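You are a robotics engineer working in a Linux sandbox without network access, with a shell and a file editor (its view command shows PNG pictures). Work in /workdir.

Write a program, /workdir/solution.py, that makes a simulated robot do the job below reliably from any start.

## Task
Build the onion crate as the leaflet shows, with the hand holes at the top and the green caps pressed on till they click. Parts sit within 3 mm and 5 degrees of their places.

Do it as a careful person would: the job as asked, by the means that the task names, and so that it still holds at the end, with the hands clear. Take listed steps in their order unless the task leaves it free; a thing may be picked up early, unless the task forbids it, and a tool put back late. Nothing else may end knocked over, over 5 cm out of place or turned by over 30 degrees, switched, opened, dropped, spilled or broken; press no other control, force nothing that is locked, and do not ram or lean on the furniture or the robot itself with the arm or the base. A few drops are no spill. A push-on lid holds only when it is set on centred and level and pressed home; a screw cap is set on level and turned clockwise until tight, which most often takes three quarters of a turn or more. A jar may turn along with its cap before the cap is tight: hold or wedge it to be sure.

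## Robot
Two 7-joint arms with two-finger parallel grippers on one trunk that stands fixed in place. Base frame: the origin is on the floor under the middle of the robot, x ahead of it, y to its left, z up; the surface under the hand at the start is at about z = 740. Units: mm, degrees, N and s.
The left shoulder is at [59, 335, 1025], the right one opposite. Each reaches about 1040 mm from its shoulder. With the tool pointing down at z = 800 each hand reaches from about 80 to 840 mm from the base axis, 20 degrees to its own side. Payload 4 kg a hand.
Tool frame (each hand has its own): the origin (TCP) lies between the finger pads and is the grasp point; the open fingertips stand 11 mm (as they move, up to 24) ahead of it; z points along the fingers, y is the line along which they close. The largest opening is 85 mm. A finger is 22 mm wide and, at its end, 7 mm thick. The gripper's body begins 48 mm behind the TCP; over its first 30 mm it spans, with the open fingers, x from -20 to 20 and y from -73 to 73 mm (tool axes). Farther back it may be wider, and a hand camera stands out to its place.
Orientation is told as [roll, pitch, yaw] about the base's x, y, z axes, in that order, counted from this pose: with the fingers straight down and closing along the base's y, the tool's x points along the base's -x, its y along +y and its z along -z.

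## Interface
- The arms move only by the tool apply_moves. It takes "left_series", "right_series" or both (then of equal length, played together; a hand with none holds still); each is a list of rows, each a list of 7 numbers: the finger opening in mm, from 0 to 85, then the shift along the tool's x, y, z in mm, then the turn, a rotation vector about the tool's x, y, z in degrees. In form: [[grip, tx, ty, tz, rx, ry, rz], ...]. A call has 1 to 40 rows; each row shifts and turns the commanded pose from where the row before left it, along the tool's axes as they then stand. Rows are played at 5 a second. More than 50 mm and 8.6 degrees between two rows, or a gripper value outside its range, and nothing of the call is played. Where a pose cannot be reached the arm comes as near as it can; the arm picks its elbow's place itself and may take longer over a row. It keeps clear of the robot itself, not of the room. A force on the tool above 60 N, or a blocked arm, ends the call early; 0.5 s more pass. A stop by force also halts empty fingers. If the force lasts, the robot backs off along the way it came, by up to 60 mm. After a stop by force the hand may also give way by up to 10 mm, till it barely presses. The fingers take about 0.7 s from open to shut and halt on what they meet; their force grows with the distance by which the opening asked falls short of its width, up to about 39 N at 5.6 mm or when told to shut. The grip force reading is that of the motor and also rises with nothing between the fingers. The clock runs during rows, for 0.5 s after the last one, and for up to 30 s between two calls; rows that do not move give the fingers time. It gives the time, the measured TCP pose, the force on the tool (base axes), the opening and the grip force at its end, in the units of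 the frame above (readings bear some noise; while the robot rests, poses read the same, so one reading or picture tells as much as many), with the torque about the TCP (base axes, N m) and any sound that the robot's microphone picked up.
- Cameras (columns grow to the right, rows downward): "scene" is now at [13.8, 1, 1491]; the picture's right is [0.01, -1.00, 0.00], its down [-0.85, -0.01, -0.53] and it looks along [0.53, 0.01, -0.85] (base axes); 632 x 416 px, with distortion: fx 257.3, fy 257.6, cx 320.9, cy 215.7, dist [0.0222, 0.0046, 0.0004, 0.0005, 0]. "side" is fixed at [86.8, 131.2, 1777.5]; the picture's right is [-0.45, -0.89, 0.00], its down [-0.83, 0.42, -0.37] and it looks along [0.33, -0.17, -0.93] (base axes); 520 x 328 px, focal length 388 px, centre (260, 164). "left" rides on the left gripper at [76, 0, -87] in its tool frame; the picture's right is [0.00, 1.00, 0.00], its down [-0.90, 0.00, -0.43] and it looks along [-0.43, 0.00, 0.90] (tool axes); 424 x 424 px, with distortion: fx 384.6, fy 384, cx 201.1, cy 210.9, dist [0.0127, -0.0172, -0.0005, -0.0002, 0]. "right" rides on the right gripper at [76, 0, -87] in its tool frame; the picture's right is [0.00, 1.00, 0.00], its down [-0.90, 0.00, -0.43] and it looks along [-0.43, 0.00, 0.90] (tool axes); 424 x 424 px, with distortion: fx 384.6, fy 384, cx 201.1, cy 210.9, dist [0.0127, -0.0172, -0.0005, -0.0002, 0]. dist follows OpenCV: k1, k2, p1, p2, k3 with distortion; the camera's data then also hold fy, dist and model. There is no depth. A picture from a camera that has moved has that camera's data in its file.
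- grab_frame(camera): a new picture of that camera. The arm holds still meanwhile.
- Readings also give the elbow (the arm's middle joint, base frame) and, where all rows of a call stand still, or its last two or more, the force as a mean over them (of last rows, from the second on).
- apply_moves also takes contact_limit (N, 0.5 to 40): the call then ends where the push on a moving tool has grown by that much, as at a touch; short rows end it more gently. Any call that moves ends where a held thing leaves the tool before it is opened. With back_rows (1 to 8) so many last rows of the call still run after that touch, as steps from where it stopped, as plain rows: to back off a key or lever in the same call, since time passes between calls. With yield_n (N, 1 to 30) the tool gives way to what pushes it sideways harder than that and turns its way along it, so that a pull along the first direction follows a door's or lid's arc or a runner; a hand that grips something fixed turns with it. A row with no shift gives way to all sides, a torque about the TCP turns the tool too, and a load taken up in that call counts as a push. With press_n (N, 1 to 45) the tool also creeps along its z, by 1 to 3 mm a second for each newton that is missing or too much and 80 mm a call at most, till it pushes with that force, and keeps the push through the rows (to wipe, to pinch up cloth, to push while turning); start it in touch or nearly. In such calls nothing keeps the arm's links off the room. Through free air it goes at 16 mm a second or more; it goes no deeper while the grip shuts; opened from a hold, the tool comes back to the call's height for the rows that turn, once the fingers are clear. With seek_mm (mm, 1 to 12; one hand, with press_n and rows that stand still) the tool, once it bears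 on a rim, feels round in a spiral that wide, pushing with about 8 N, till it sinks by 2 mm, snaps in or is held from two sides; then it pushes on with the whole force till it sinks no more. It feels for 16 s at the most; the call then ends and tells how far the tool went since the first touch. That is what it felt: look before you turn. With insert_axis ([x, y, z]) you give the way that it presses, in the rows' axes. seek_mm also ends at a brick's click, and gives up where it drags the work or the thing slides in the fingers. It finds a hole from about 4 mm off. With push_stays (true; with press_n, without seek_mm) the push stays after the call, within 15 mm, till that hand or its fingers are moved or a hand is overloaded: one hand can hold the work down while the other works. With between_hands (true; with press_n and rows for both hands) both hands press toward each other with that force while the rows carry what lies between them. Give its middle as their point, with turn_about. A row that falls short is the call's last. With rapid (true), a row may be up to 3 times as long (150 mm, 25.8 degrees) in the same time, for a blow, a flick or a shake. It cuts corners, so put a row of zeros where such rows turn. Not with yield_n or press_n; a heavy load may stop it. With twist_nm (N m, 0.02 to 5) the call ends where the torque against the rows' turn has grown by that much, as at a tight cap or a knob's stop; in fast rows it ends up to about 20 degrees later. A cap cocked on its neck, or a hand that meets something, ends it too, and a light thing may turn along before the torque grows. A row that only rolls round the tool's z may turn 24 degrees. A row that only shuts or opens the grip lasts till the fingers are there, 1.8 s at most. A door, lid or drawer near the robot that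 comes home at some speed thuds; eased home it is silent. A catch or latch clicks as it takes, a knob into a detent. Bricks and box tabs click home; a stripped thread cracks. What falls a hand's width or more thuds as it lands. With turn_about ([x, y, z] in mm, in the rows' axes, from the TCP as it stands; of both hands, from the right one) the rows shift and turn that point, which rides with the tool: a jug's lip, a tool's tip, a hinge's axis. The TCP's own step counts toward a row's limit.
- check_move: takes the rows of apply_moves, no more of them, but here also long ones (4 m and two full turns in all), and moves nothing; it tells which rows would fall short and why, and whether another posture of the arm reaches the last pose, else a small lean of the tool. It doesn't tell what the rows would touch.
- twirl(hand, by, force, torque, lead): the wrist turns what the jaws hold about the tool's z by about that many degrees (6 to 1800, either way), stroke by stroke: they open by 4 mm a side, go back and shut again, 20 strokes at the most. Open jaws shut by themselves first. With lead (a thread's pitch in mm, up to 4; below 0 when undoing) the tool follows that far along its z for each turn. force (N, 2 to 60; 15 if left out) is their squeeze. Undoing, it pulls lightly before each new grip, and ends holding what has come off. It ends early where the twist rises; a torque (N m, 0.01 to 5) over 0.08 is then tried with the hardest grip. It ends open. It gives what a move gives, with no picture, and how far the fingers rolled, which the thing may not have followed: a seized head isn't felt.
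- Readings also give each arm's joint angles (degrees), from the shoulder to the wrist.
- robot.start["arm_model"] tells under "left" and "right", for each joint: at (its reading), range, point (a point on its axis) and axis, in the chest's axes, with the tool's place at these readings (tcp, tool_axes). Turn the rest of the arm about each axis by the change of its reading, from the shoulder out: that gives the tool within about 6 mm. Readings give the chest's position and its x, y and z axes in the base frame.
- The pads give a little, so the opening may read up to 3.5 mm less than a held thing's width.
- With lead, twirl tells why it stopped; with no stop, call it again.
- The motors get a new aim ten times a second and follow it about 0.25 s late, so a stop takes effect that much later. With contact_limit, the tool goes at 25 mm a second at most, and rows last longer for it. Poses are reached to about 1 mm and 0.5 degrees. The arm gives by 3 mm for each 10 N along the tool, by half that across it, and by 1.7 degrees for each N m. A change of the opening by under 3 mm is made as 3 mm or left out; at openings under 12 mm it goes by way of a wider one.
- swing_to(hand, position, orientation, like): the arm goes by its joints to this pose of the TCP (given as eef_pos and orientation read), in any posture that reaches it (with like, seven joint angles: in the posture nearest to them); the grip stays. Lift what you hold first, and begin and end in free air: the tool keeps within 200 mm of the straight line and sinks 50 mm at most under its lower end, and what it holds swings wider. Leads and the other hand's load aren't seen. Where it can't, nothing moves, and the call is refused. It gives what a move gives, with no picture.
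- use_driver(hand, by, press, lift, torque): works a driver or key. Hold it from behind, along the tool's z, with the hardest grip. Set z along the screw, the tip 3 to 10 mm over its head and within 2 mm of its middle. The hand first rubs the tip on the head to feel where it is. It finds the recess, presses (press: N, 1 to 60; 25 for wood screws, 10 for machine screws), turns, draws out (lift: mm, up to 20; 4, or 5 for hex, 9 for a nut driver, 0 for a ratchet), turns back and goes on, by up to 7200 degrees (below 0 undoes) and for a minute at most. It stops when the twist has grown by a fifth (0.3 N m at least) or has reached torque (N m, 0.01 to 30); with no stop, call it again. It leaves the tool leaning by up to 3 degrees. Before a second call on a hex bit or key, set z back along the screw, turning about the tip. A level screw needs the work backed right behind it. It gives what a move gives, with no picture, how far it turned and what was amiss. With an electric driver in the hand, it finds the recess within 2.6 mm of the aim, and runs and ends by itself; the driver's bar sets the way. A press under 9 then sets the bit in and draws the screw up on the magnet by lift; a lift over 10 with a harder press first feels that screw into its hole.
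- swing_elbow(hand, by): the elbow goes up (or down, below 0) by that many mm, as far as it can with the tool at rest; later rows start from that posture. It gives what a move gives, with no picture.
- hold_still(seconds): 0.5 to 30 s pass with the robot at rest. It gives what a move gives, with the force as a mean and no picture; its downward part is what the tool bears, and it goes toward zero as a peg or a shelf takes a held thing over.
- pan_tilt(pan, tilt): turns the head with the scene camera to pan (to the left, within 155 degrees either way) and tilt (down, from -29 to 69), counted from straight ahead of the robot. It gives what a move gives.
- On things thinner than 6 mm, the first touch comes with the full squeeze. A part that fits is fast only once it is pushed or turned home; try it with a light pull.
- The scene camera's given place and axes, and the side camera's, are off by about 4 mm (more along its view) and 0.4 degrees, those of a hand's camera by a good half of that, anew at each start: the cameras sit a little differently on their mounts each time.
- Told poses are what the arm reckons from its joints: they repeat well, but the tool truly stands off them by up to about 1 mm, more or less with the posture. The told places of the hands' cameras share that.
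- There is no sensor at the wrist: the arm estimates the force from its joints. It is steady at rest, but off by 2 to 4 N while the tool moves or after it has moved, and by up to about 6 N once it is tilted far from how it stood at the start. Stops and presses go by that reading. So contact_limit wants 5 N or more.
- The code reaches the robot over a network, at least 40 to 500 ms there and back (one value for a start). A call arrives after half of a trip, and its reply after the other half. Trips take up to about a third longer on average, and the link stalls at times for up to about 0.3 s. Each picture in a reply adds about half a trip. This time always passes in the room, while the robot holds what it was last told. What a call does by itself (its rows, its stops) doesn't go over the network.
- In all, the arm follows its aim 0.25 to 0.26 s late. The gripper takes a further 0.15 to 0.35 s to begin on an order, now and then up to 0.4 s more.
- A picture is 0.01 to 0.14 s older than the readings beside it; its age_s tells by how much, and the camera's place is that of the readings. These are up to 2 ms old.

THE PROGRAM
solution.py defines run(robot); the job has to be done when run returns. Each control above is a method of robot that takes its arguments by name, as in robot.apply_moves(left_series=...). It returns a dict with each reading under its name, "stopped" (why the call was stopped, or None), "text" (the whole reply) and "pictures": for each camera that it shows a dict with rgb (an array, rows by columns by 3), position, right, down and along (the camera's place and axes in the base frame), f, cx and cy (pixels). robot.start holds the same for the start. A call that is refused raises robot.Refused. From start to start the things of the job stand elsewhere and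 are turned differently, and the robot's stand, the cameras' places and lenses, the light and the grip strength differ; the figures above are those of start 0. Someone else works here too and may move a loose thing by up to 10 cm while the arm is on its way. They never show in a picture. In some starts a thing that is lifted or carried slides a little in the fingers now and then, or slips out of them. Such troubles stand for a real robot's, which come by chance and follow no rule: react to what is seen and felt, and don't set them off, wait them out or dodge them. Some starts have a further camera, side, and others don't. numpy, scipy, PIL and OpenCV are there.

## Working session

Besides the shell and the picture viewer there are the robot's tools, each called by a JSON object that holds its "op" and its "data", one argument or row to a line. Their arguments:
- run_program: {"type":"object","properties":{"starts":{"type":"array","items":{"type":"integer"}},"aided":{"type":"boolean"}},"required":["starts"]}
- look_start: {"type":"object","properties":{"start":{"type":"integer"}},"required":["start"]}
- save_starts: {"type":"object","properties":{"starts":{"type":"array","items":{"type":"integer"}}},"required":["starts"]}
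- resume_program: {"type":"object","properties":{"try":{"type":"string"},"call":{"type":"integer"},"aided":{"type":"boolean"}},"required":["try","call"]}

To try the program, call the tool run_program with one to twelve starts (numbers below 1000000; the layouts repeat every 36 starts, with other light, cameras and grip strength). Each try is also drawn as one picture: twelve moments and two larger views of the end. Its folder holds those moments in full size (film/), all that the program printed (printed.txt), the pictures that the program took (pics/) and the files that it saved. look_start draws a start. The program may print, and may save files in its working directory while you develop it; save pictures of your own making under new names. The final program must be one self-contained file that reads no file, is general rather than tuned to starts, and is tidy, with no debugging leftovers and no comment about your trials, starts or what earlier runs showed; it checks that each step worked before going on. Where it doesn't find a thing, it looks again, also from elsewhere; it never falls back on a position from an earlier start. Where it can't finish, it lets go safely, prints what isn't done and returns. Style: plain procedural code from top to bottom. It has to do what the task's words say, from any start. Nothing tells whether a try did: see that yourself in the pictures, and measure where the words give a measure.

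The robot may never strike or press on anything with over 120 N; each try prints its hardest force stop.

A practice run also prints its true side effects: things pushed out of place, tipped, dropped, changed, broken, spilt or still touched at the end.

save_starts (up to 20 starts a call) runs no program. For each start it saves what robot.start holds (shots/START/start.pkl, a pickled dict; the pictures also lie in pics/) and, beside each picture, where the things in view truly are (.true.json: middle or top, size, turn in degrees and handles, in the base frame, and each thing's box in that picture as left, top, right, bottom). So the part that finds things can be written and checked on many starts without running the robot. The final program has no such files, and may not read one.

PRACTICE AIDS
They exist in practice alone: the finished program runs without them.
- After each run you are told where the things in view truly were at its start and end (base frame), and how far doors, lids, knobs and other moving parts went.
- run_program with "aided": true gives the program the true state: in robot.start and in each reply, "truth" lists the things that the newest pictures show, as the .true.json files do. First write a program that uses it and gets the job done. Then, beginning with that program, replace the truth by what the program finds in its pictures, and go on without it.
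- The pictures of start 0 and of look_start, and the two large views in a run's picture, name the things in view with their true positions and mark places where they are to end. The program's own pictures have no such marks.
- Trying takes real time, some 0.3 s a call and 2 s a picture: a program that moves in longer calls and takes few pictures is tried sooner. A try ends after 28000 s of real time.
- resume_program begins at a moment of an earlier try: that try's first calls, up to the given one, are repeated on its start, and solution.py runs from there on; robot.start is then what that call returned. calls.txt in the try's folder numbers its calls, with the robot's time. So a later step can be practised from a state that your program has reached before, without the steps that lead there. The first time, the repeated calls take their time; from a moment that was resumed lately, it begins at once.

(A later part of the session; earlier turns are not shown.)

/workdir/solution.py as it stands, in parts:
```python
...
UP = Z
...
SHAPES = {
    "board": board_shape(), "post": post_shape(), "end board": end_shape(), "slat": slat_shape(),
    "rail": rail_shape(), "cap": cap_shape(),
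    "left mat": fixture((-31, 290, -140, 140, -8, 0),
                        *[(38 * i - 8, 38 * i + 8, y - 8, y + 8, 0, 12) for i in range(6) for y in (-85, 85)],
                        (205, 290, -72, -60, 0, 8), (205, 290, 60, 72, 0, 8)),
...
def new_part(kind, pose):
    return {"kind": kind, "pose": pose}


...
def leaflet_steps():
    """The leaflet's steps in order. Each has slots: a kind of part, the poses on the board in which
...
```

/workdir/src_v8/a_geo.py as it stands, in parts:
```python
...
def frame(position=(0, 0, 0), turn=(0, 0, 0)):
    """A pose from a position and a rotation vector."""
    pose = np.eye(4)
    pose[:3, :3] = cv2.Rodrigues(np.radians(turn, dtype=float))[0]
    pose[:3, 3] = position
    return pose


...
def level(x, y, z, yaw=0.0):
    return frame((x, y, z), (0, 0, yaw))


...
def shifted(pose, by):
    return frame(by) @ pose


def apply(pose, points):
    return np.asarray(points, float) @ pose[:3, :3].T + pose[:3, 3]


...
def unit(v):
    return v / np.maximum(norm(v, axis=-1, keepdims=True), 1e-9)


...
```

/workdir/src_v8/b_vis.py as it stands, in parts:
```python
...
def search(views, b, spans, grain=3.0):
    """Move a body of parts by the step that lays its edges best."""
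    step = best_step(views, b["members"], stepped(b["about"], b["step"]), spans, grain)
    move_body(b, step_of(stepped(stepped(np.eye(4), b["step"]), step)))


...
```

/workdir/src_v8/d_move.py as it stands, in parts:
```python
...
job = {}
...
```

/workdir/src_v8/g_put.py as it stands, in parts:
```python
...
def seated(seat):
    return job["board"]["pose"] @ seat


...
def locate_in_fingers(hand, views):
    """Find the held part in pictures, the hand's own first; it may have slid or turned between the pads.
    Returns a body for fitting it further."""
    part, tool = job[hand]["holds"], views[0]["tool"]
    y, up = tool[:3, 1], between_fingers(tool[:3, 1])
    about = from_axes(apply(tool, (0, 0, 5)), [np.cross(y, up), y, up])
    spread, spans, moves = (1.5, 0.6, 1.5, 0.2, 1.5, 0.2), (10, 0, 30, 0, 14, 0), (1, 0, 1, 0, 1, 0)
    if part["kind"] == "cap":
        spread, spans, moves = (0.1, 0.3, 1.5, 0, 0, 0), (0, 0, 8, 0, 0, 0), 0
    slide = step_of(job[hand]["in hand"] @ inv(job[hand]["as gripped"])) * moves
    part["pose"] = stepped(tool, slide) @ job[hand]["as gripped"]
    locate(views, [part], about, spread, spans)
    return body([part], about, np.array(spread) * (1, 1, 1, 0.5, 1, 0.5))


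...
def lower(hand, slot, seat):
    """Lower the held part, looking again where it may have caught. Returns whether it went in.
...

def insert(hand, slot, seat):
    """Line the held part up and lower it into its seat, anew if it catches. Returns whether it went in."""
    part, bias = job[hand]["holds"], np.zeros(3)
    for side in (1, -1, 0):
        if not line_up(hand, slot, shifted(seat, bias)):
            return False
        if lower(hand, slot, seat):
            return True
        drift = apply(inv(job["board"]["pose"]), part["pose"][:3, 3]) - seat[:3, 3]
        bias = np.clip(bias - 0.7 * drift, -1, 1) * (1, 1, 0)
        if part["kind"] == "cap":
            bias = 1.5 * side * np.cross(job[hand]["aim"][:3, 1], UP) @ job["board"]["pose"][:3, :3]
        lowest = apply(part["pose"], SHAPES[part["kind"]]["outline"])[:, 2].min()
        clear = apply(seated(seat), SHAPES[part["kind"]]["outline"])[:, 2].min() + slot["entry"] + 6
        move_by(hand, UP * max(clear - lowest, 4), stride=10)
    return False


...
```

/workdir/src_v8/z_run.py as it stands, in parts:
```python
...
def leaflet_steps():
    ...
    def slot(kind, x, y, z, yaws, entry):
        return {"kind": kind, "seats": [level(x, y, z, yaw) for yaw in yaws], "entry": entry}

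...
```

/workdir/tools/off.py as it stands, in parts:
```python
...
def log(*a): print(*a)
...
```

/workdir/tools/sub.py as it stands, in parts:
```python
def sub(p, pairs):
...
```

```bash
cd /workdir; sed -n '/CHECKPOINT.*slat 2/,$p' runs/033_start118/log.txt | sed -n 1,75p | cut -c1-190; echo ......; grep -n -B32 -A12 "cannot be put" runs/033_start118/log.txt | cut -c1-190
```

```text
 365.2 CHECKPOINT call 227 slat 2 cpu 22.75
 365.2 draw 65.27 [-10.  10.   0.] 51.65
 365.2 WAY left slat 0.22 room (4.0, 0) grasp [-2.06  0.   29.47] [0.   9.94] rolls 122 -50
 373.5    NEW left hand out of reach, approached as far as the arm can row 5 (row 5: joint 6, 7 at its end (1 is at the shoulder); short by 11.0 mm and 8.0 degrees)
 374.4    NEW left hand out of reach, approached as far as the arm can row 1 (row 1: joint 6, 7 at its end (1 is at the shoulder); short by 11.0 mm and 8.0 degrees)
 375.4    NEW left hand out of reach, approached as far as the arm can row 2 (row 2: joint 6, 7 at its end (1 is at the shoulder); short by 24.0 mm and 0.0 degrees)
 381.0    home left [-49.1, 12.5, -25.1, 87.2, 5.4, 81.6, 113.8]
 393.9 take slat [-0.1   0.38  0.    0.   -0.    0.  ] found 1.0 168 lag [-0.14  0.01 -0.51] None
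 399.7 gripped True 6.8 [-0.6, -1.4, 1.0]
 407.3   crate [ 0.94 -0.44  0.06] 0.91 1 384 [0.57 0.61 0.16]
 407.3   held [ 0.48 -0.38 -2.54 -0.01  0.18  0.1 ] f 0.88 162 None
 407.3   off [-2.04  2.15 52.94 -0.16 -0.33  0.31] 3.58
 412.0   crate [-0.27 -0.16 -0.05] 0.9 1 314 [0.27 0.64 0.02]
 412.0   held [-0.27  0.21  0.14 -0.08 -0.03  0.08] f 0.92 237 None
 412.0   off [ 0.31  0.05  0.17 -0.06  0.19 -0.  ] 0.43
 415.0   push 14 8 - [  0.2  -0.4 -14.1] [-0.4, -1.4, -0.2]
 415.0 down short 93.4
 415.0   crate [ 0.3  -0.13 -0.03] 0.89 1 269 [0.56 0.38 0.03]
 415.0   held [ 0.12 -0.17 -0.45 -0.01  0.04 -0.12] f 0.98 221 None
 415.0 then 1.09 93.07 [ 0.62  0.54 92.82 -0.06  0.15 -0.15]
 420.4   push 95.74 8 - [  0.6  -0.1 -92.8] [-0.4, 0.4, 4.7]
 420.4 down short 0.27
 422.1   push 11.2 14 stopped [-0.3  0.   0. ] [-0.4, -0.5, 0.9]
 427.5   crate [ 0.02  0.36 -0.15] 0.88 1 378 [0.64 0.42 0.24]
 427.5 placed [ 0.15  0.57 -0.2   0.75  0.1   0.08] 0.96 0.73 0.01  None
 427.5 CHECKPOINT call 260 slat 1 cpu 26.09
 427.5 draw 65.48 [-10.  10.   0.] 51.85
 427.5 WAY left slat 1.12 room (1.9, 0) grasp [-4.07  0.   30.24] [-0.   19.96] rolls 135 -68
 439.5 take slat [-0.36  0.22  0.    0.   -0.    0.01] found 0.98 175 lag [-1.62  0.42  0.39] None
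 445.3 gripped True 6.8 [-1.4, -1.0, -0.8]
 452.9   crate [-0.09 -0.08  0.1 ] 0.87 1 221 [0.65 0.21 0.36]
 452.9   held [ 0.53 -0.42  0.54 -0.    0.37 -0.02] f 0.82 164 None
 452.9   off [-0.57  1.25 54.71  0.23 -0.4  -0.18] 1.66
 457.7   crate [0.22 0.05 0.06] 0.87 1 225 [0.79 0.33 0.4 ]
 457.7   held [ 0.36 -0.07 -0.02 -0.01  0.11 -0.12] f 0.88 144 None
 457.7   off [-0.61 -0.2   0.02 -0.23 -0.02 -0.35] 1.02
 460.5   crate [ 0.1  -0.32  0.05] 0.87 1 225 [ 0.9  -0.11  0.4 ]
 460.5   held [0.24 0.01 0.01 0.   0.02 0.01] f 0.86 145 None
 460.5   off [-0.26  0.21  0.13 -0.21 -0.04  0.08] 0.56
 463.4   push 14 8 - [ -0.4  -0.5 -15.2] [-0.1, -1.0, 0.2]
 463.4 down short 92.01
 463.4   crate [-0.03 -0.01  0.03] 0.82 3 221 [ 0.73  0.17 -0.03]
 463.4   held [-0.34 -0.02 -0.64 -0.07 -0.   -0.01] f 0.89 188 None
 463.4 then 0.45 91.84 [ 0.34  0.19 91.8  -0.16 -0.02 -0.01]
 469.1   push 94.51 8 - [  0.7   0.3 -91.9] [0.7, -0.7, 3.8]
 469.1 down short -0.06
 471.1   push 11.2 14 stopped [-0.1  0.   0. ] [0.8, -1.2, 1.1]
 476.7   crate [-0.08  0.21 -0.17] 0.84 1 229 [0.67 0.47 0.05]
 476.7 placed [-0.49 -0.03  0.07  0.27 -0.06  0.08] 0.96 0.62 0.19  None
 476.7 CHECKPOINT call 292 slat 2 cpu 30.43
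 476.7 draw 65.23 [-10.  10.   0.] 51.6
 476.7 WAY left slat 0.13 room (3.9, 0) grasp [ 0.01  0.   27.92] [-0.    0.04] rolls -59 -41
 486.1 take slat [-0.03 -0.17  0.    0.    0.   -0.01] found 1.0 188 lag [ 0.81 -0.09  1.93] None
 492.0 gripped True 6.8 [0.2, -0.4, 0.8]
 496.4   crate [-0.92  0.4   0.09] 0.89 1 249 [-0.32  0.61 -0.23]
 496.4   held [-0.03 -0.23  0.95 -0.09 -0.03  0.02] f 0.93 278 None
 496.4   off [-0.07 -0.45 55.74 -0.28  0.27 -0.07] 0.56
 501.2   crate [-0.83 -0.38 -0.41] 0.9 1 241 [-1.05  0.45 -0.59]
 501.2   held [ 1.01  0.04 -0.39  0.03 -0.18  0.03] f 0.97 218 None
 501.2   off [-0.33 -0.47  0.07  0.24 -0.46  0.38] 1.4
 503.9   crate [-0.02 -0.03 -0.  ] 0.9 1 242 [-1.18  0.4  -0.56]
 503.9   held [ 0.4  -0.02 -0.2   0.02  0.   -0.02] f 0.97 239 None
 503.9   off [0.15 0.07 0.25 0.26 0.09 0.37] 0.76
 506.6   push 14 8 - [ -0.2   0.3 -14.2] [0.0, -1.8, 0.3]
 506.6 down short 59.21
 506.6   crate [ 0.12 -0.06  0.08] 0.92 1 239 [-1.17  0.34 -0.52]
 506.6   held [-0.37  0.02 -0.1  -0.01  0.05  0.02] f 0.97 221 None
 506.6 then 0.78 59.18 [ 0.29 -0.04 58.97  0.23  0.11  0.29]
 510.6   push 61.85 8 - [  0.1  -0.9 -59.4] [1.4, -0.1, 4.7]
 510.6 down short -0.22
 512.4   push 11.2 14 stopped [ 0.5 -0.2  0.1] [1.0, -0.4, 0.6]
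 517.7   crate [1.3  0.74 0.41] 0.92 1 267 [ 0.07  0.81 -0.19]
 517.7 placed [-0.09 -0.13  0.21 -0.86  0.45 -0.17] 0.94 0.71 1.02  None
 517.7 CHECKPOINT call 324 slat 1 cpu 32.74
 517.7 draw 65.46 [-10.  10.   0.] 51.84
......
390- 892.0    in fingers [ 0.38 -0.21  0.06 -0.36  0.2   0.  ] 0.92
391- 897.7   crate [-0.5  -0.1   0.03] 0.85 1 93 [-0.75  0.57  0.03]
392- 897.7   held [-0.01  0.06  0.08  0.   -0.    0.  ] f 0.82 43 None
393- 897.7   off [-1.4  -0.14 34.62 -0.38 -0.04 -0.45] 1.41
394- 901.7   crate [-0.18  0.07 -0.06] 0.87 1 93 [-0.9   0.63  0.04]
395- 901.7   held [ 0. -0. -0. -0.  0.  0.] f 0.87 42 None
396- 901.7   off [ 0.12 -0.22 -0.4   0.14 -0.05  0.08] 0.27
397- 905.1   push 17.24 7 - [  0.5  -0.1 -15.8] [0.0, 0.0, 3.8]
398- 905.1 down short -0.9
399- 908.3    NEW heard snap
400- 908.3   push 22.4 28 - [ 2.9  0.3 -2.6] [-4.2, -1.7, 25.3]
401- 914.4 CHECKPOINT call 586 cap 1 cpu 64.79
402- 914.4 draw 65.24 [-10.  10.   0.] 51.62
403- 922.1    view right 315 17 111
404- 925.8    view right 225 6 30
405- 930.4    view right 135 3 -43
406- 934.5    view right 45 3 -127
407- 934.5    green [ 5.  -2.5  0. ] 3.25
408- 934.5    hole 0.17 [-0.22  0.79  0.57]
409- 934.5    outline 0.59
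410- 934.5 cap [ 511.05 -172.5   758.16] tilt 0.0 [0. 0. 1.] 0.78
411- 934.5 WAY right cap 0.79 room (2.2, 2) grasp [ 1.39 -5.19 29.56] [-0. 20.] rolls 104 -31
412- 942.8    check left 5 row 3, 4 (row 3: joint 6 at its end (1 is at the shoulder); short by 42.0 mm and 15.0 degrees; another posture
413- 951.3 take cap [-0.22 -0.31 -0.   -0.    0.    0.  ] found 0.9 39 lag [-0.65 -0.05 -1.74] None
414- 957.3 gripped True 23.6 [-0.9, 0.4, -0.1]
415- 957.3    in fingers [-0.4  -0.21  0.62 -0.01 -0.16  0.1 ] 0.85
416- 964.5   crate [0.56 0.17 0.02] 0.88 1 139 [-0.07  0.93  0.69]
417- 964.5   held [ 0.07 -0.01  4.83  0.   -0.   -0.  ] f 0.68 26 None
418- 964.5   off [-0.49 -0.15 35.86  0.18 -0.39  0.25] 0.6
419- 969.9    check left 5 row 5 (row 5: joint 5, 7 at its end (1 is at the shoulder); short by 17.0 mm and 7.0 degrees; another posture 
420- 969.9    check left 5 row 5 (row 5: joint 5, 7 at its end (1 is at the shoulder); short by 55.0 mm and 26.0 degrees; another posture
421- 975.4 board [ 0.75 -0.16  0.    0.    0.    0.12] 0.85 0.0 [617.45 -21.21 758.     0.     0.   -88.04]
422: 975.4 SETBACK the cap cannot be put in as it sits in the fingers 
423- 977.2    NEW left hand out of reach, approached as far as the arm can row 2 (row 2: joint 5, 7 at its end (1 is at the shoulder); short by 30.0 mm and 4.0 degrees)
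424- 989.9    home left [-48.3, 12.3, -23.8, 87.5, 5.0, 81.1, 114.2]
425-1001.4   push 175.62 7 stopped [   0.3   -2.8 -169.3] [-1.1, 1.0, -0.2]
426-1012.6 board [-0.61  0.11  0.   -0.   -0.   -0.02] 0.82 0.0 [617.54 -20.6  758.     0.     0.   -88.06]
427-1012.6 draw 65.63 [-10.  10.   0.] 52.0
428-1020.7    view right 315 16 111
429-1024.4    view right 225 7 31
430-1028.9    view right 135 3 -42
431-1033.1    view right 45 3 -127
432-1033.1    green [ 0.   -2.5   0.84] 3.24
433-1033.1    hole 0.21 [-0.52  0.78  0.35]
434-1033.1    outline 0.64
```

```bash
cd /workdir && cat > tools/catches.py <<'EOF'
import glob, re, numpy as np
n = 0
for f in sorted(glob.glob("runs/02[4-9]_*/log.txt") + glob.glob("runs/03*/log.txt")):
    kind, lines = None, open(f).read().splitlines()
    for i, l in enumerate(lines):
        m = re.search(r"CHECKPOINT call \d+ (\D+) (\d)", l)
        if m: kind, step = m.group(1), l; n += kind == "slat"
        if kind == "slat" and " then " in l:
            v = np.array(l.split("[")[1].rstrip("]").split(), float)
            if abs(v[4]) > 1.5:
                off = [x for x in lines[:i] if " off " in x][-1]
                nxt = [x for x in lines[i+1:] if " then " in x or "SETBACK" in x or "placed" in x][0]
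                print(f.split("/")[1], l[:6], "z", v[2].round(), "xy", v[:2], "rot", v[3:], "| before", off.split("off")[1][:42], "| next", nxt[7:70])
print(n, "slat steps")
EOF
python3 tools/catches.py; cat tools/off.py | head -40; cat runs/032_start118/pics/331_left.json | cut -c1-600
```

```text
025_start93  498.6 z 59.0 xy [0.92 0.09] rot [ 0.48 -6.75  0.55] | before  [-0.13 -0.46 -0.29  0.04  0.11  0.02] 0.5 | next then 3.59 70.9 [ 0.62  0.25 60.37 -0.04 -6.14 -0.  ]
025_start93  510.7 z 60.0 xy [0.62 0.25] rot [-0.04 -6.14 -0.  ] | before  [ 0.37  0.43  0.35  0.21 -0.23 -0.18] 0.8 | next then 4.98 71.11 [-0.17 -0.47 59.26 -0.4  -6.89  0.2 ]
025_start93  528.2 z 59.0 xy [-0.17 -0.47] rot [-0.4  -6.89  0.2 ] | before  [ 0.76  0.28 -0.42 -0.19 -0.17  0.05] 0.8 | next then 0.21 59.48 [-0.15 -0.02 59.18  0.13  0.17  0.06]
300 slat steps
# offline helpers
import sys,glob,pickle,json,numpy as np,cv2
np.set_printoptions(precision=2,suppress=True,linewidth=170)
exec(''.join(open(f).read() for f in sorted(glob.glob('/workdir/src/[a-z]_*.py'))))
def truth(s):
    th={}
    for f in glob.glob(f'/workdir/shots/{s}/pics/*.true.json'):
        for t in json.load(open(f))['things']: th[(t['name'],tuple(t['centre']))]=t
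    return list(th.values())
def true_parts(s):
    T=truth(s); g=lambda n:[t for t in T if t['name']==n]
    b=g('bottom board')[0]; board=new_part('board',level(*b['centre'][:2],758,b['yaw']))
    sl=sorted(g('slat')+g('top rail'),key=lambda t:t['centre'][0]); d=np.subtract(sl[-1]['centre'],sl[0]['centre'])
    lm=new_part('left mat',level(*sl[0]['centre'][:2],748,np.degrees(np.arctan2(d[1],d[0]))))
    po=sorted(g('corner post'),key=lambda t:t['centre'][1]); d=np.subtract(po[-1]['centre'],po[0]['centre'])
    rm=new_part('right mat',level(*np.mean([t['centre'] for t in po],0)[:2],748,np.degrees(np.arctan2(d[1],d[0]))-90))
    P=[board,lm,rm]
    for m in (lm,rm): P+=[new_part(k,m['pose']@q) for k,q in LAID_OUT[m['kind']]]
    return P
def overlay(view,parts,sc=2,rot=None):
    im=cv2.resize((view['image'][:,:,::-1]**0.85*255).astype(np.uint8),None,fx=sc,fy=sc,interpolation=cv2.INTER_CUBIC)
    if parts:
        e=visible_edges(view,parts); off,sure=match_edges(view,e,2.5)
        for p,o,s,w in zip(e['pixels'],off,sure,e['weight']):
            if not w: continue
            c=(0,255,0) if s>0.1 and abs(o)<1 else (0,0,255)
            cv2.circle(im,tuple(np.round((p*sc+(sc-1)/2)*16).astype(int)),12,c,-1,cv2.LINE_AA,4)
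    if rot is None: rot=view['camera'] in('left','right')
    return np.ascontiguousarray(im[::-1,::-1]) if rot else im
def sheet(ims,cols,f='/workdir/view/a.png'):
    H=max(i.shape[0] for i in ims);W=max(i.shape[1] for i in ims)
    ims=[cv2.copyMakeBorder(i,0,H-i.shape[0],0,W-i.shape[1],0) for i in ims]
    while len(ims)%cols: ims.append(np.zeros_like(ims[0]))
    cv2.imwrite(f,np.vstack([np.hstack(ims[i:i+cols]) for i in range(0,len(ims),cols)]))
HE0={'right':frame([-1.63,1.02,.49],[-.15,.08,.05]),'left':frame([.12,-2.19,4.88],[-.06,.06,.06])}
def oldview(f,cam,parts,gap=85):
    p=pickle.load(open(f,'rb')); v=make_view(cam,p,HE0.get(cam,np.eye(4)),parts,[])
    if cam in HE0: v['hands']=[(v['told']@inv(CAMERA_ON_TOOL),hand_boxes(gap)[:10])]
    return v
def log(*a): print(*a)
{"position": [682.3, -57.6, 996.6], "right": [-0.9987, -0.0497, 0.0005], "down": [-0.0493, 0.9915, 0.1202], "along": [-0.0064, 0.1201, -0.9928], "f": 384.6, "cx": 201.1, "cy": 210.9, "fy": 384.0, "dist": [0.0127, -0.0172, -0.0005, -0.0002, 0], "model": "radial", "age_s": 0.047}
```

```bash
cd /workdir && python3 - <<'EOF'
import cv2, numpy as np
d="runs/032_start118/pics/"
ims=[]
for n in ("329","332","335","344","347","403"):
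    im=cv2.imread(d+n+"_right.png")[::-1,::-1]
    ims.append(cv2.resize(im[235:335,265:365],None,fx=4,fy=4,interpolation=cv2.INTER_CUBIC))
    cv2.putText(ims[-1],n,(3,16),0,0.6,(0,0,255),2)
row3=[]
for n in ("328","331","346"):
    im=cv2.imread(d+n+"_left.png")[::-1,::-1]
    row3.append(cv2.resize(im[324:424,170:270],None,fx=4,fy=4,interpolation=cv2.INTER_CUBIC))
    cv2.putText(row3[-1],n,(3,16),0,0.6,(0,0,255),2)
cv2.imwrite("view/z.png",np.vstack([np.hstack(ims[:3]),np.hstack(ims[3:]),np.hstack(row3)]))
EOF
```

```text
(no output)
```

View /workdir/view/z.png

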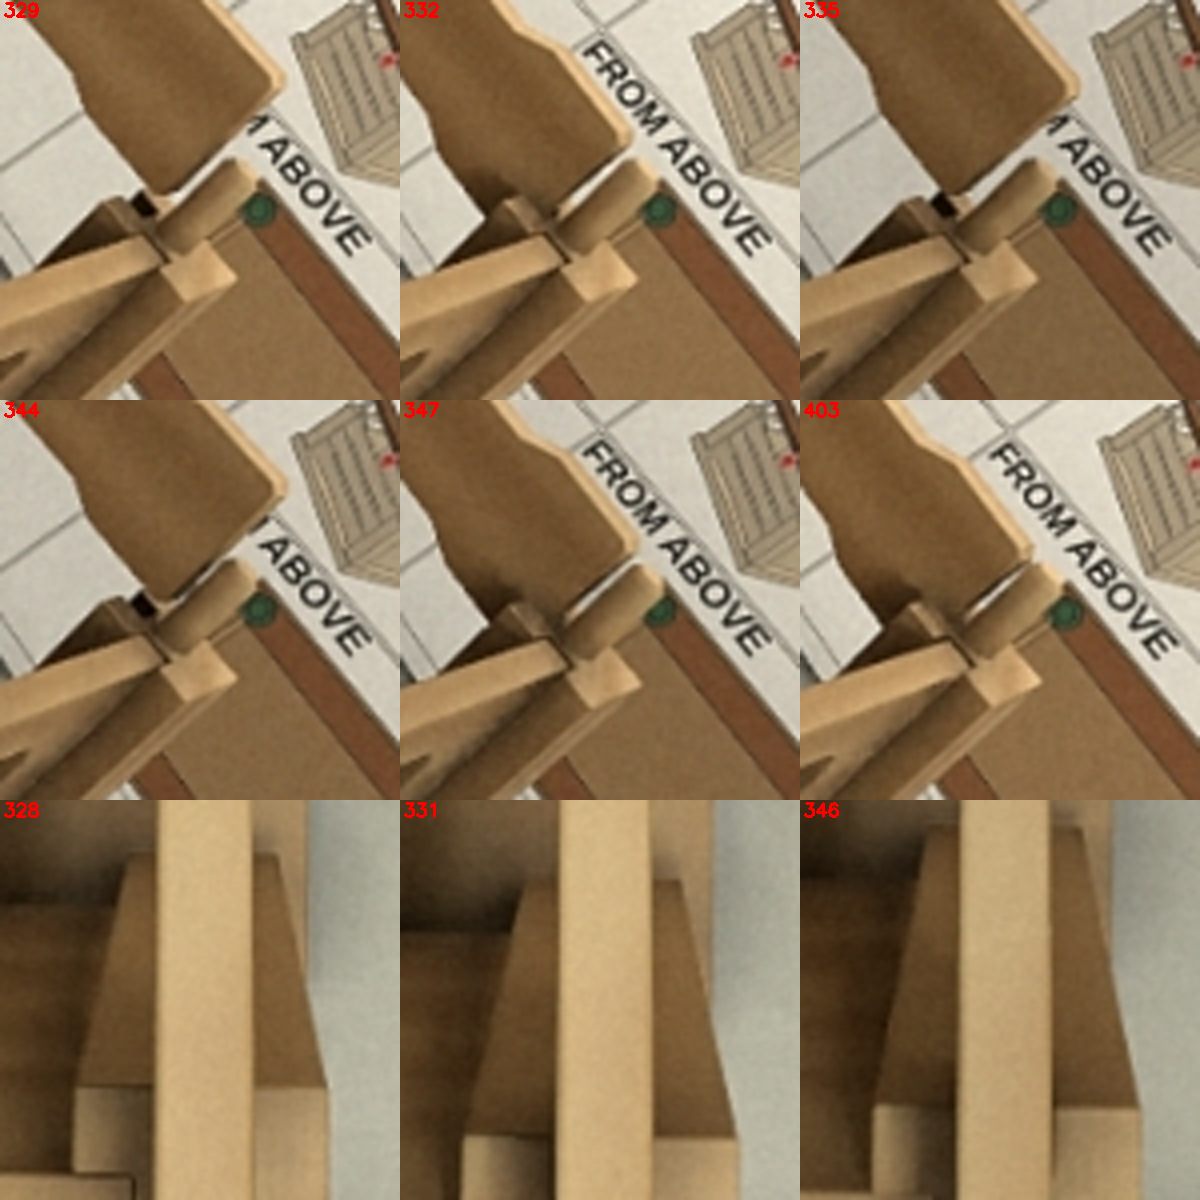

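```bash
cd /workdir && python3 - <<'EOF'
import cv2, numpy as np
d="runs/032_start118/pics/"
ims=[]
for n in ("329","332","335","344","347","403"):
    im=cv2.imread(d+n+"_right.png")[::-1,::-1]
    ims.append(cv2.resize(im[90:170,145:225],None,fx=5,fy=5,interpolation=cv2.INTER_CUBIC))
    cv2.putText(ims[-1],n,(3,16),0,0.6,(0,0,255),2)
cv2.imwrite("view/z.png",np.vstack([np.hstack(ims[:3]),np.hstack(ims[3:])]))
EOF
sed -n '/ 49[0-9]\.[0-9] /,/ 545\./p' runs/025_start93/log.txt | grep -E "off|then|push|held" | head -30 | cut -c1-130
```

```text
 492.2   held [-0.54 -0.06  0.07  0.34 -0.2  -0.08] f 0.85 235 None
 492.2   off [-0.19  0.75 -1.8  -0.04 -0.38 -0.4 ] 1.53
 495.4   held [ 0.5  -0.01  0.28  0.17 -0.05  0.02] f 0.79 272 None
 495.4   off [-0.13 -0.46 -0.29  0.04  0.11  0.02] 0.53
 498.6   push 14 8 - [  0.   -0.3 -13.3] [-0.7, 1.7, 2.9]
 498.6   held [-3.26  0.3  -1.01  0.4  -6.4   0.46] f 0.8 220 None
 498.6 then 3.86 70.74 [ 0.92  0.09 59.13  0.48 -6.75  0.55]
 500.8   held [ 0.94 -0.4   0.53 -0.46  0.02 -0.55] f 0.79 284 None
 500.8   off [ 2.28 -0.37 13.19 -0.02 -6.26  0.14] 2.94
 504.2   held [ 1.05  0.19 -0.   -0.22 -0.21  0.31] f 0.88 282 None
 504.2   off [ 0.66  0.39 -0.08  0.01 -0.54 -0.06] 0.82
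 507.4   held [-0.41 -0.13  0.36  0.26 -0.2  -0.15] f 0.91 259 None
 507.4   off [ 0.37  0.43  0.35  0.21 -0.23 -0.18] 0.83
 510.7   push 14 8 - [ -0.2   0.1 -12.9] [-0.6, 0.2, 2.6]
 510.7   held [-2.34  0.13 -0.45 -0.28 -5.46  0.17] f 0.89 259 None
 510.7 then 3.59 70.9 [ 0.62  0.25 60.37 -0.04 -6.14 -0.  ]
 512.9   held [ 0.72 -0.16  0.11  0.19  0.05 -0.14] f 0.86 265 None
 512.9   off [ 2.11  0.63 11.77  0.1  -5.68 -0.07] 2.71
 516.0   held [ 0.29  0.07  0.76  0.35 -0.21 -0.  ] f 0.88 226 None
 516.0   off [ 0.76 -0.36  0.49  0.52 -0.18  0.09] 1.05
 518.9   held [-0.22 -0.1   0.02 -0.05  0.07 -0.05] f 0.87 229 None
 518.9   off [ 0.85 -0.34  0.39 -0.02 -0.17  0.15] 1.04
 522.2   held [-0.17 -0.05  0.09 -0.11  0.08 -0.02] f 0.87 281 None
 522.2   off [-1.14 -0.49  0.73 -0.2   0.35  0.06] 1.29
 525.2   held [ 0.63  0.08 -0.03 -0.08 -0.06  0.06] f 0.9 258 None
 525.2   off [ 0.76  0.28 -0.42 -0.19 -0.17  0.05] 0.84
 528.2   push 14 8 - [ -0.5  -0.3 -13. ] [-2.0, 0.7, 2.2]
 528.2   held [-3.59 -0.07 -0.41 -0.22 -6.32  0.02] f 0.84 262 None
 528.2 then 4.98 71.11 [-0.17 -0.47 59.26 -0.4  -6.89  0.2 ]
```

View /workdir/view/z.png

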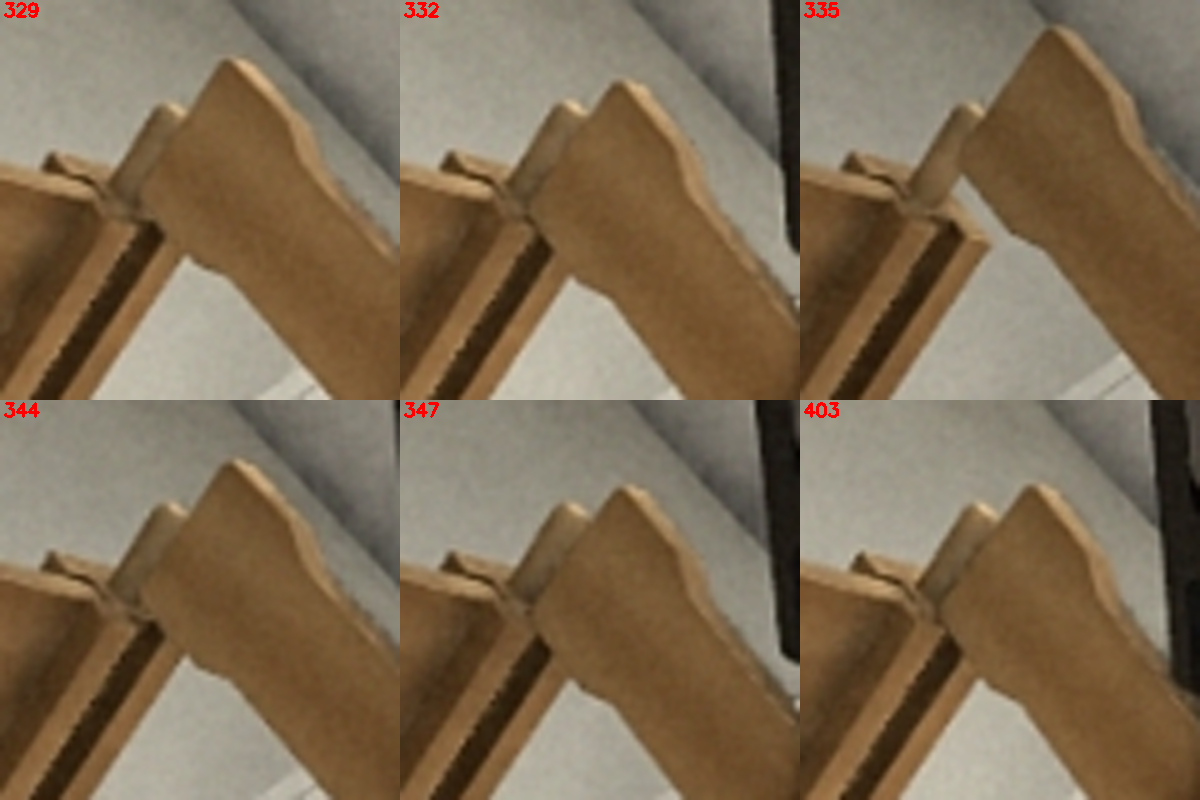

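```bash
cd /workdir && python3 - <<'EOF'
exec(open('tools/sub.py').read())
sub('g_put.py', [
('''def insert(hand, slot, seat):
''', '''def note_catch(slot, slat):
    """A slat that has tilted has caught with its high end. That end is next aimed a little short and,
    from one try to the next, to either side of where the pictures put the groove."""
    ends = apply(inv(job["board"]["pose"]) @ slat["pose"], [(98, 0, 0), (-98, 0, 0)])
    low, high = ends[ends[:, 2].argsort()]
    if high[2] - low[2] > 8:
        slot["catches"] += 1
        slot["nudge"] = level(*(low + 0.7 * unit(low - high) * (1, 1, 0)), (0, 0.4, -0.4)[slot["catches"] % 3]) @ frame(-low)
        log("NUDGE", slot["catches"], high, low)  #DEV


def insert(hand, slot, seat):
'''),
('if not line_up(hand, slot, shifted(seat, bias)):', 'if not line_up(hand, slot, slot["nudge"] @ shifted(seat, bias)):'),
('''        if part["kind"] == "cap":
            bias = 1.5 * side''', '''        if part["kind"] == "slat":
            bias = np.zeros(3)
            note_catch(slot, part)
        if part["kind"] == "cap":
            bias = 1.5 * side'''),
])
sub('z_run.py', [
('''return {"kind": kind, "seats": [level(x, y, z, yaw) for yaw in yaws], "entry": entry}''',
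 '''return {"kind": kind, "seats": [level(x, y, z, yaw) for yaw in yaws], "entry": entry, "catches": 0, "nudge": np.eye(4)}'''),
])
EOF
sed -n '/^def note_catch/,/^def press/p' src/g_put.py
cat > /tmp/x.py <<'EOF'

RESUME = ("033_start118", 227)
ERRS = [(98, 0.65, 0), (-98, 0.65, 0), (98, -0.65, 0), (-98, -0.48, 0), (98, 0, 2.8), (98, 0.48, 0)]
_line_up = line_up
def line_up(hand, slot, seat):
    if "err" not in slot:
        x, turn, along = ERRS.pop(0)
        pivot = np.array([x, seat[1, 3], 0])
        slot["err"] = level(*(pivot + (along, 0, 0)), turn) @ frame(-pivot)
        log("INJECTED error", x, turn, along)
    return _line_up(hand, slot, slot["err"] @ seat)
def resume(steps):
    steps = [s for s in job.pop("steps") if s[0]["kind"] == "slat"]
    for s in sum(steps, []): s.update(catches=0, nudge=np.eye(4))
    return steps
parts_amiss = lambda: []
EOF
tools/build.sh dev /tmp/x.py
```

```text
def note_catch(slot, slat):
    """A slat that has tilted has caught with its high end. That end is next aimed a little short and,
    from one try to the next, to either side of where the pictures put the groove."""
    ends = apply(inv(job["board"]["pose"]) @ slat["pose"], [(98, 0, 0), (-98, 0, 0)])
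    low, high = ends[ends[:, 2].argsort()]
    if high[2] - low[2] > 8:
        slot["catches"] += 1
        slot["nudge"] = level(*(low + 0.7 * unit(low - high) * (1, 1, 0)), (0, 0.4, -0.4)[slot["catches"] % 3]) @ frame(-low)
        log("NUDGE", slot["catches"], high, low)  #DEV


def insert(hand, slot, seat):
    """Line the held part up and lower it into its seat, anew if it catches. Returns whether it went in."""
    part, bias = job[hand]["holds"], np.zeros(3)
    for side in (1, -1, 0):
        if not line_up(hand, slot, slot["nudge"] @ shifted(seat, bias)):
            return False
        if lower(hand, slot, seat):
            return True
        drift = apply(inv(job["board"]["pose"]), part["pose"][:3, 3]) - seat[:3, 3]
        bias = np.clip(bias - 0.7 * drift, -1, 1) * (1, 1, 0)
        if part["kind"] == "slat":
            bias = np.zeros(3)
            note_catch(slot, part)
        if part["kind"] == "cap":
            bias = 1.5 * side * np.cross(job[hand]["aim"][:3, 1], UP) @ job["board"]["pose"][:3, :3]
        lowest = apply(part["pose"], SHAPES[part["kind"]]["outline"])[:, 2].min()
        clear = apply(seated(seat), SHAPES[part["kind"]]["outline"])[:, 2].min() + slot["entry"] + 6
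        move_by(hand, UP * max(clear - lowest, 4), stride=10)
    return False


def press(hand, force):
2476 solution.py
```

{"op": "resume_program", "data": {
  "try": "033_start118",
  "call": 227,
  "aided": false
}}

```text
start 118: the program ran to its end; ended at 824 s after 341 calls; force stops 0; side effects: none; picture: runs/034_start118/film.png
truly, at the start (base frame, mm): bottom board middle [677.0, -16.0, 749.0], turned -84.0 degrees; slat middle [460.0, 270.0, 765.0], turned -90.0 degrees; slat middle [498.0, 270.0, 765.0], turned -90.0 degrees; slat middle [536.0, 270.0, 765.0], turned -90.0 degrees; slat middle [574.0, 270.0, 765.0], turned -90.0 degrees; slat middle [612.0, 270.0, 765.0], turned -90.0 degrees; slat middle [650.0, 270.0, 765.0], turned -90.0 degrees; top rail middle [682.0, 270.0, 761.0], turned -90.0 degrees; top rail middle [730.0, 270.0, 761.0], turned -90.0 degrees; corner post middle [555.0, -218.0, 820.0], turned -92.0 degrees; corner post middle [553.0, -282.0, 820.0], turned -92.0 degrees; corner post middle [550.0, -345.0, 820.0], turned -92.0 degrees; corner post middle [547.0, -409.0, 820.0], turned -92.0 degrees; end board middle [631.0, -317.0, 799.0], turned -92.0 degrees; end board middle [696.0, -319.0, 799.0], turned -92.0 degrees; ball cap middle [511.0, -174.0, 759.0], turned 37.0 degrees
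truly, at the end (base frame, mm): bottom board middle [617.0, -21.0, 749.0], turned -88.0 degrees; slat middle [552.0, -26.0, 843.0], turned -88.0 degrees; slat middle [552.0, -25.0, 809.0], turned -88.0 degrees; slat middle [682.0, -20.0, 809.0], turned -88.0 degrees; slat middle [682.0, -20.0, 775.0], turned 92.0 degrees; slat middle [552.0, -25.0, 775.0], turned 92.0 degrees; slat middle [682.0, -21.0, 843.0], turned -88.0 degrees; top rail middle [682.0, 270.0, 761.0], turned -90.0 degrees; top rail middle [730.0, 270.0, 761.0], turned -90.0 degrees; corner post middle [548.0, 81.0, 812.0], turned -88.0 degrees; corner post middle [556.0, -130.0, 812.0], turned 2.0 degrees; corner post middle [686.0, -125.0, 812.0], turned 92.0 degrees; corner post middle [678.0, 86.0, 812.0], turned -178.0 degrees; end board middle [621.0, -127.0, 809.0], turned 2.0 degrees; end board middle [612.0, 83.0, 809.0], turned -178.0 degrees; ball cap middle [511.0, -174.0, 759.0], turned 37.0 degrees
Setback: the slat slipped from the fingers
The crate is built.
```

```bash
cd /workdir; grep -E "INJECTED|NUDGE|then|SETBACK|placed|FOUND|heard" runs/034_start118/log.txt | cut -c1-150
```

```text
 406.7 INJECTED error 98 0.65 0
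 417.5 then 5.03 103.31 [ 1.36 -1.41 96.66  0.16  3.87  0.95]
 417.5 NUDGE 1 [-96.4  -68.03 103.27] [ 99.12 -64.78  90.05]
 424.3 then 3.82 102.7 [  0.8   -1.41 100.12  -0.09   1.49   1.17]
 431.2 then 3.4 102.96 [-0.19 -1.12 97.47  0.11  3.19  0.95]
 431.2 NUDGE 2 [-98.02 -67.75 102.92] [ 97.65 -64.49  92.03]
 459.8 then 1.27 93.36 [ 0.69 -0.39 92.84 -0.02  0.3   0.31]
 473.0 placed [-0.9  -0.4  -0.3  -0.54  0.15 -0.14] 0.95 1.11 -0.0  None
 501.2 INJECTED error -98 0.65 0
 511.6 then 3.13 103.78 [ 1.09  2.33 97.08  0.38 -3.89  0.4 ]
 511.6 NUDGE 1 [ 98.86  68.   103.72] [-96.68  66.66  90.44]
 519.8 then 4.69 103.76 [ 1.09  3.42 97.72  0.54 -3.5   0.7 ]
 519.8 NUDGE 2 [ 98.9   69.58 103.7 ] [-96.72  67.26  91.73]
 530.6 then 0.86 93.23 [-0.41  0.28 93.11 -0.23  0.06  0.2 ]
 545.8 placed [-0.54 -0.03 -0.2   0.26 -0.21  0.09] 0.96 0.74 0.18  None
 565.2 INJECTED error 98 -0.65 0
 575.6 then 4.21 68.78 [-0.13 -1.79 61.96 -0.29 -3.96 -0.92]
 575.6 NUDGE 1 [-97.62 -61.66 102.73] [ 97.88 -64.77  89.18]
 582.8 then 0.8 58.73 [-0.55 -0.21 58.68  0.13  0.02 -0.17]
 593.9 placed [-0.17 -0.17  0.04 -0.76  0.19 -0.22] 0.96 0.66 0.41  None
 612.0 INJECTED error -98 -0.48 0
 622.6 then 1.41 60.2 [ 0.48  0.09 58.83  0.04  0.8  -0.54]
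 634.8 placed [ 0.73  0.48  0.03  0.73  0.21 -0.23] 0.89 1.15 0.43  None
 652.8 INJECTED error 98 0 2.8
 663.1 then 3.26 35.4 [-2.84 -0.68 28.24  0.02  4.17 -0.17]
 663.1 NUDGE 1 [100.58 -64.61 103.36] [-94.9  -64.03  89.11]
 670.3 then 3.15 35.46 [-2.68 -1.39 28.68 -0.21  3.94  0.33]
 670.3 NUDGE 2 [100.45 -63.05 103.41] [-95.09 -64.16  89.95]
 680.5 then 3.17 35.54 [-2.83  0.19 28.99 -0.19  3.8  -0.53]
 680.5 NUDGE 3 [100.61 -66.11 103.49] [-94.95 -64.26  90.5 ]
 686.2    NEW heard thud
 686.2 SETBACK the slat slipped from the fingers 
 719.9 FOUND slat [404.8  518.69 756.86] on board [-547.29 -192.13  -18.14    0.14    0.19  178.41] None
 759.8 then 1.97 25.41 [-1.84  0.18 25.14 -0.06 -0.15  0.1 ]
 772.1 placed [-1.15 -0.44  0.3  -0.74  0.04 -0.05] 0.97 1.27 0.41  None
 790.4 INJECTED error 98 0.48 0
 801.7 then 2.12 25.7 [ 0.17  0.99 24.86  0.09 -0.49  0.65]
 814.4 placed [-0.73 -0.23 -0.1  -0.82  0.15  0.19] 0.97 0.92 0.2  None
```

```bash
cd /workdir && sed -n '/ 634.8 placed/,/ 719.9 FOUND/p' runs/034_start118/log.txt | grep -E "WAY|held|STOP|gripped|NEW|SETB|push|home" | cut -c1-170; grep -h "slipped" runs/02[4-7]_*/log.txt -B3 | grep -E "STOP|SETB" | cut -c1-170 | head -20
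```

```text
 634.8 WAY left slat 0.16 room (4.0, 0) grasp [ 0.01  0.   27.92] [-0.    0.03] rolls -55 -42
 648.4 gripped True 6.8 [0.3, -1.2, -0.3]
 652.8   held [ 1.33 -0.29  0.14 -0.02  0.28  0.04] f 0.97 175 None
 657.4   held [-0.04  0.01  0.25 -0.01 -0.17 -0.04] f 0.94 208 None
 660.2   held [ 0.02  0.02 -0.01  0.    0.1   0.03] f 0.91 204 None
 663.1   push 14 8 - [  0.6   0.2 -10.4] [0.1, 0.2, 5.0]
 663.1   held [1.13 0.05 0.19 0.03 3.12 0.01] f 0.94 186 None
 664.8   held [-0.06 -0.02  0.16 -0.01 -0.02  0.02] f 0.9 198 None
 667.6   held [ 0.39 -0.04 -0.39 -0.01  0.03 -0.05] f 0.94 205 None
 670.3   push 14 8 - [  0.5   0.2 -10.2] [0.0, 1.0, 4.4]
 670.3   held [ 0.79  0.01  0.57  0.04  3.13 -0.02] f 0.91 186 None
 672.0   held [-0.76 -0.04  0.05 -0.02 -0.04 -0.02] f 0.91 191 None
 674.8   held [ 0.46 -0.01  0.03 -0.02  0.28  0.02] f 0.94 208 None
 677.5   held [-0.32  0.01  0.04  0.01 -0.09  0.02] f 0.94 207 None
 680.5   push 14 8 - [  0.1   0.  -10.4] [0.6, 0.1, 3.9]
 680.5   held [ 1.12  0.03  0.22  0.02  2.61 -0.02] f 0.94 187 None
 686.2    NEW heard thud
 686.2    STOP stopped in row 15 (left hand): the held thing left the tool; the commanded pose is now the measured one
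 686.2 SETBACK the slat slipped from the fingers 
 762.1    STOP stopped in row 3 (left hand): the held thing left the tool; the commanded pose is now the measured one
 762.1 SETBACK the rail slipped from the fingers 
 989.6    STOP stopped in row 7 (right hand): the held thing left the tool; the commanded pose is now the measured one
 989.6 SETBACK the cap slipped from the fingers 
1129.0    STOP stopped in row 5 (right hand): the held thing left the tool; the commanded pose is now the measured one
1129.0 SETBACK the cap slipped from the fingers 
 601.7    STOP stopped in row 4 (left hand): the held thing left the tool; the commanded pose is now the measured one
 601.7 SETBACK the slat slipped from the fingers 
 661.0    STOP stopped in row 16 (left hand): the held thing left the tool; the commanded pose is now the measured one
 661.0 SETBACK the slat slipped from the fingers 
1057.3    STOP stopped in row 14 (right hand): the held thing left the tool; the commanded pose is now the measured one
1057.3 SETBACK the cap slipped from the fingers 
 695.7    STOP stopped in row 9 (right hand): the held thing left the tool; the commanded pose is now the measured one
 695.7 SETBACK the cap slipped from the fingers 
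 759.9    STOP stopped in row 13 (right hand): the held thing left the tool; the commanded pose is now the measured one
 759.9 SETBACK the cap slipped from the fingers 
 758.4    STOP stopped in row 13 (right hand): the held thing left the tool; the commanded pose is now the measured one
 758.4 SETBACK the cap slipped from the fingers 
 459.6    STOP stopped in row 19 (left hand): the held thing left the tool; the commanded pose is now the measured one
 459.6 SETBACK the slat slipped from the fingers 
```

```bash
cd /workdir && python3 - <<'EOF'
exec(open('tools/sub.py').read())
sub('g_put.py', [
(('def note_catch(slot, slat):', '        lowest = apply(part["pose"], SHAPES'),
'''def note_catch(slot, slat):
    """A slat that has tilted has caught with its high end. That end is aimed in turn to either side
    of where the pictures put the groove, and then short of it."""
    ends = apply(inv(job["board"]["pose"]) @ slat["pose"], [(98, 0, 0), (-98, 0, 0)])
    low, high = ends[ends[:, 2].argsort()]
    short, turn = ((0.7, 0.4), (0.7, -0.4), (1.8, 0))[slot["catches"] % 3]
    slot["nudge"] = level(*(low + short * unit(low - high) * (1, 1, 0)), turn) @ frame(-low)
    slot["catches"] += 1
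    log("NUDGE", slot["catches"], high, low)  #DEV


def insert(hand, slot, seat):
    """Line the held part up and lower it into its seat, anew if it catches. Returns whether it went in."""
    part, bias = job[hand]["holds"], np.zeros(3)
    for side in (1, -1, 0):
        if not line_up(hand, slot, slot["nudge"] @ shifted(seat, bias)):
            return False
        if lower(hand, slot, seat):
            return True
        if part["kind"] == "cap":
            bias = 1.5 * side * np.cross(job[hand]["aim"][:3, 1], UP) @ job["board"]["pose"][:3, :3]
        elif part["kind"] == "slat" and abs(part["pose"][2, 0]) > np.sin(np.radians(2)):
            note_catch(slot, part)
        else:
            drift = apply(inv(job["board"]["pose"]), part["pose"][:3, 3]) - seat[:3, 3]
            bias = np.clip(bias - 0.7 * drift, -1, 1) * (1, 1, 0)
'''),
])
EOF
tools/build.sh final && diff solution_final_v8.py solution.py; cp -r src src_v9
python3 - <<'EOF'
import numpy as np
np.set_printoptions(precision=2, suppress=True)
exec(open('/workdir/solution.py').read())
job["board"] = new_part("board", level(600, 20, 758, -88))
slot = leaflet_steps()[2][0]
for seat in slot["seats"]:
    slat = new_part("slat", seated(seat) @ frame((0, 0, 97), (0, 4, 0)))
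    slot["catches"] = 0
    for k in range(4):
        note_catch(slot, slat)
        ends = [(-98, 0, 0), (98, 0, 0)]
        print(k, "high end, low end move:", *(apply(slot["nudge"] @ seat, ends) - apply(seat, ends)), "high at x", apply(seat, ends)[0, 0].round())
EOF
grep -n -E "\blog\(|\bkeep\(|#DEV|checkpoint|resume|\bopen\(|pickle|truth" solution.py
```

```text
2319 solution.py
1517a1518,1527
> def note_catch(slot, slat):
>     """A slat that has tilted has caught with its high end. That end is aimed in turn to either side
>     of where the pictures put the groove, and then short of it."""
>     ends = apply(inv(job["board"]["pose"]) @ slat["pose"], [(98, 0, 0), (-98, 0, 0)])
>     low, high = ends[ends[:, 2].argsort()]
>     short, turn = ((0.7, 0.4), (0.7, -0.4), (1.8, 0))[slot["catches"] % 3]
>     slot["nudge"] = level(*(low + short * unit(low - high) * (1, 1, 0)), turn) @ frame(-low)
>     slot["catches"] += 1
> 
> 
1522c1532
<         if not line_up(hand, slot, shifted(seat, bias)):
---
>         if not line_up(hand, slot, slot["nudge"] @ shifted(seat, bias)):
1526,1527d1535
<         drift = apply(inv(job["board"]["pose"]), part["pose"][:3, 3]) - seat[:3, 3]
<         bias = np.clip(bias - 0.7 * drift, -1, 1) * (1, 1, 0)
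1529a1538,1542
>         elif part["kind"] == "slat" and abs(part["pose"][2, 0]) > np.sin(np.radians(2)):
>             note_catch(slot, part)
>         else:
>             drift = apply(inv(job["board"]["pose"]), part["pose"][:3, 3]) - seat[:3, 3]
>             bias = np.clip(bias - 0.7 * drift, -1, 1) * (1, 1, 0)
2099c2112
<         return {"kind": kind, "seats": [level(x, y, z, yaw) for yaw in yaws], "entry": entry}
---
>         return {"kind": kind, "seats": [level(x, y, z, yaw) for yaw in yaws], "entry": entry, "catches": 0, "nudge": np.eye(4)}
0 high end, low end move: [ 0.7  -1.37  0.  ] [0.7 0.  0. ] high at x -98.0
1 high end, low end move: [0.7  1.37 0.  ] [ 0.7 -0.   0. ] high at x -98.0
2 high end, low end move: [1.8 0.  0. ] [1.8 0.  0. ] high at x -98.0
3 high end, low end move: [ 0.7  -1.37  0.  ] [0.7 0.  0. ] high at x -98.0
0 high end, low end move: [-0.7   1.37  0.  ] [-0.7 -0.   0. ] high at x 98.0
1 high end, low end move: [-0.7  -1.37  0.  ] [-0.7  0.   0. ] high at x 98.0
2 high end, low end move: [-1.8  0.   0. ] [-1.8  0.   0. ] high at x 98.0
3 high end, low end move: [-0.7   1.37  0.  ] [-0.7 -0.   0. ] high at x 98.0
```

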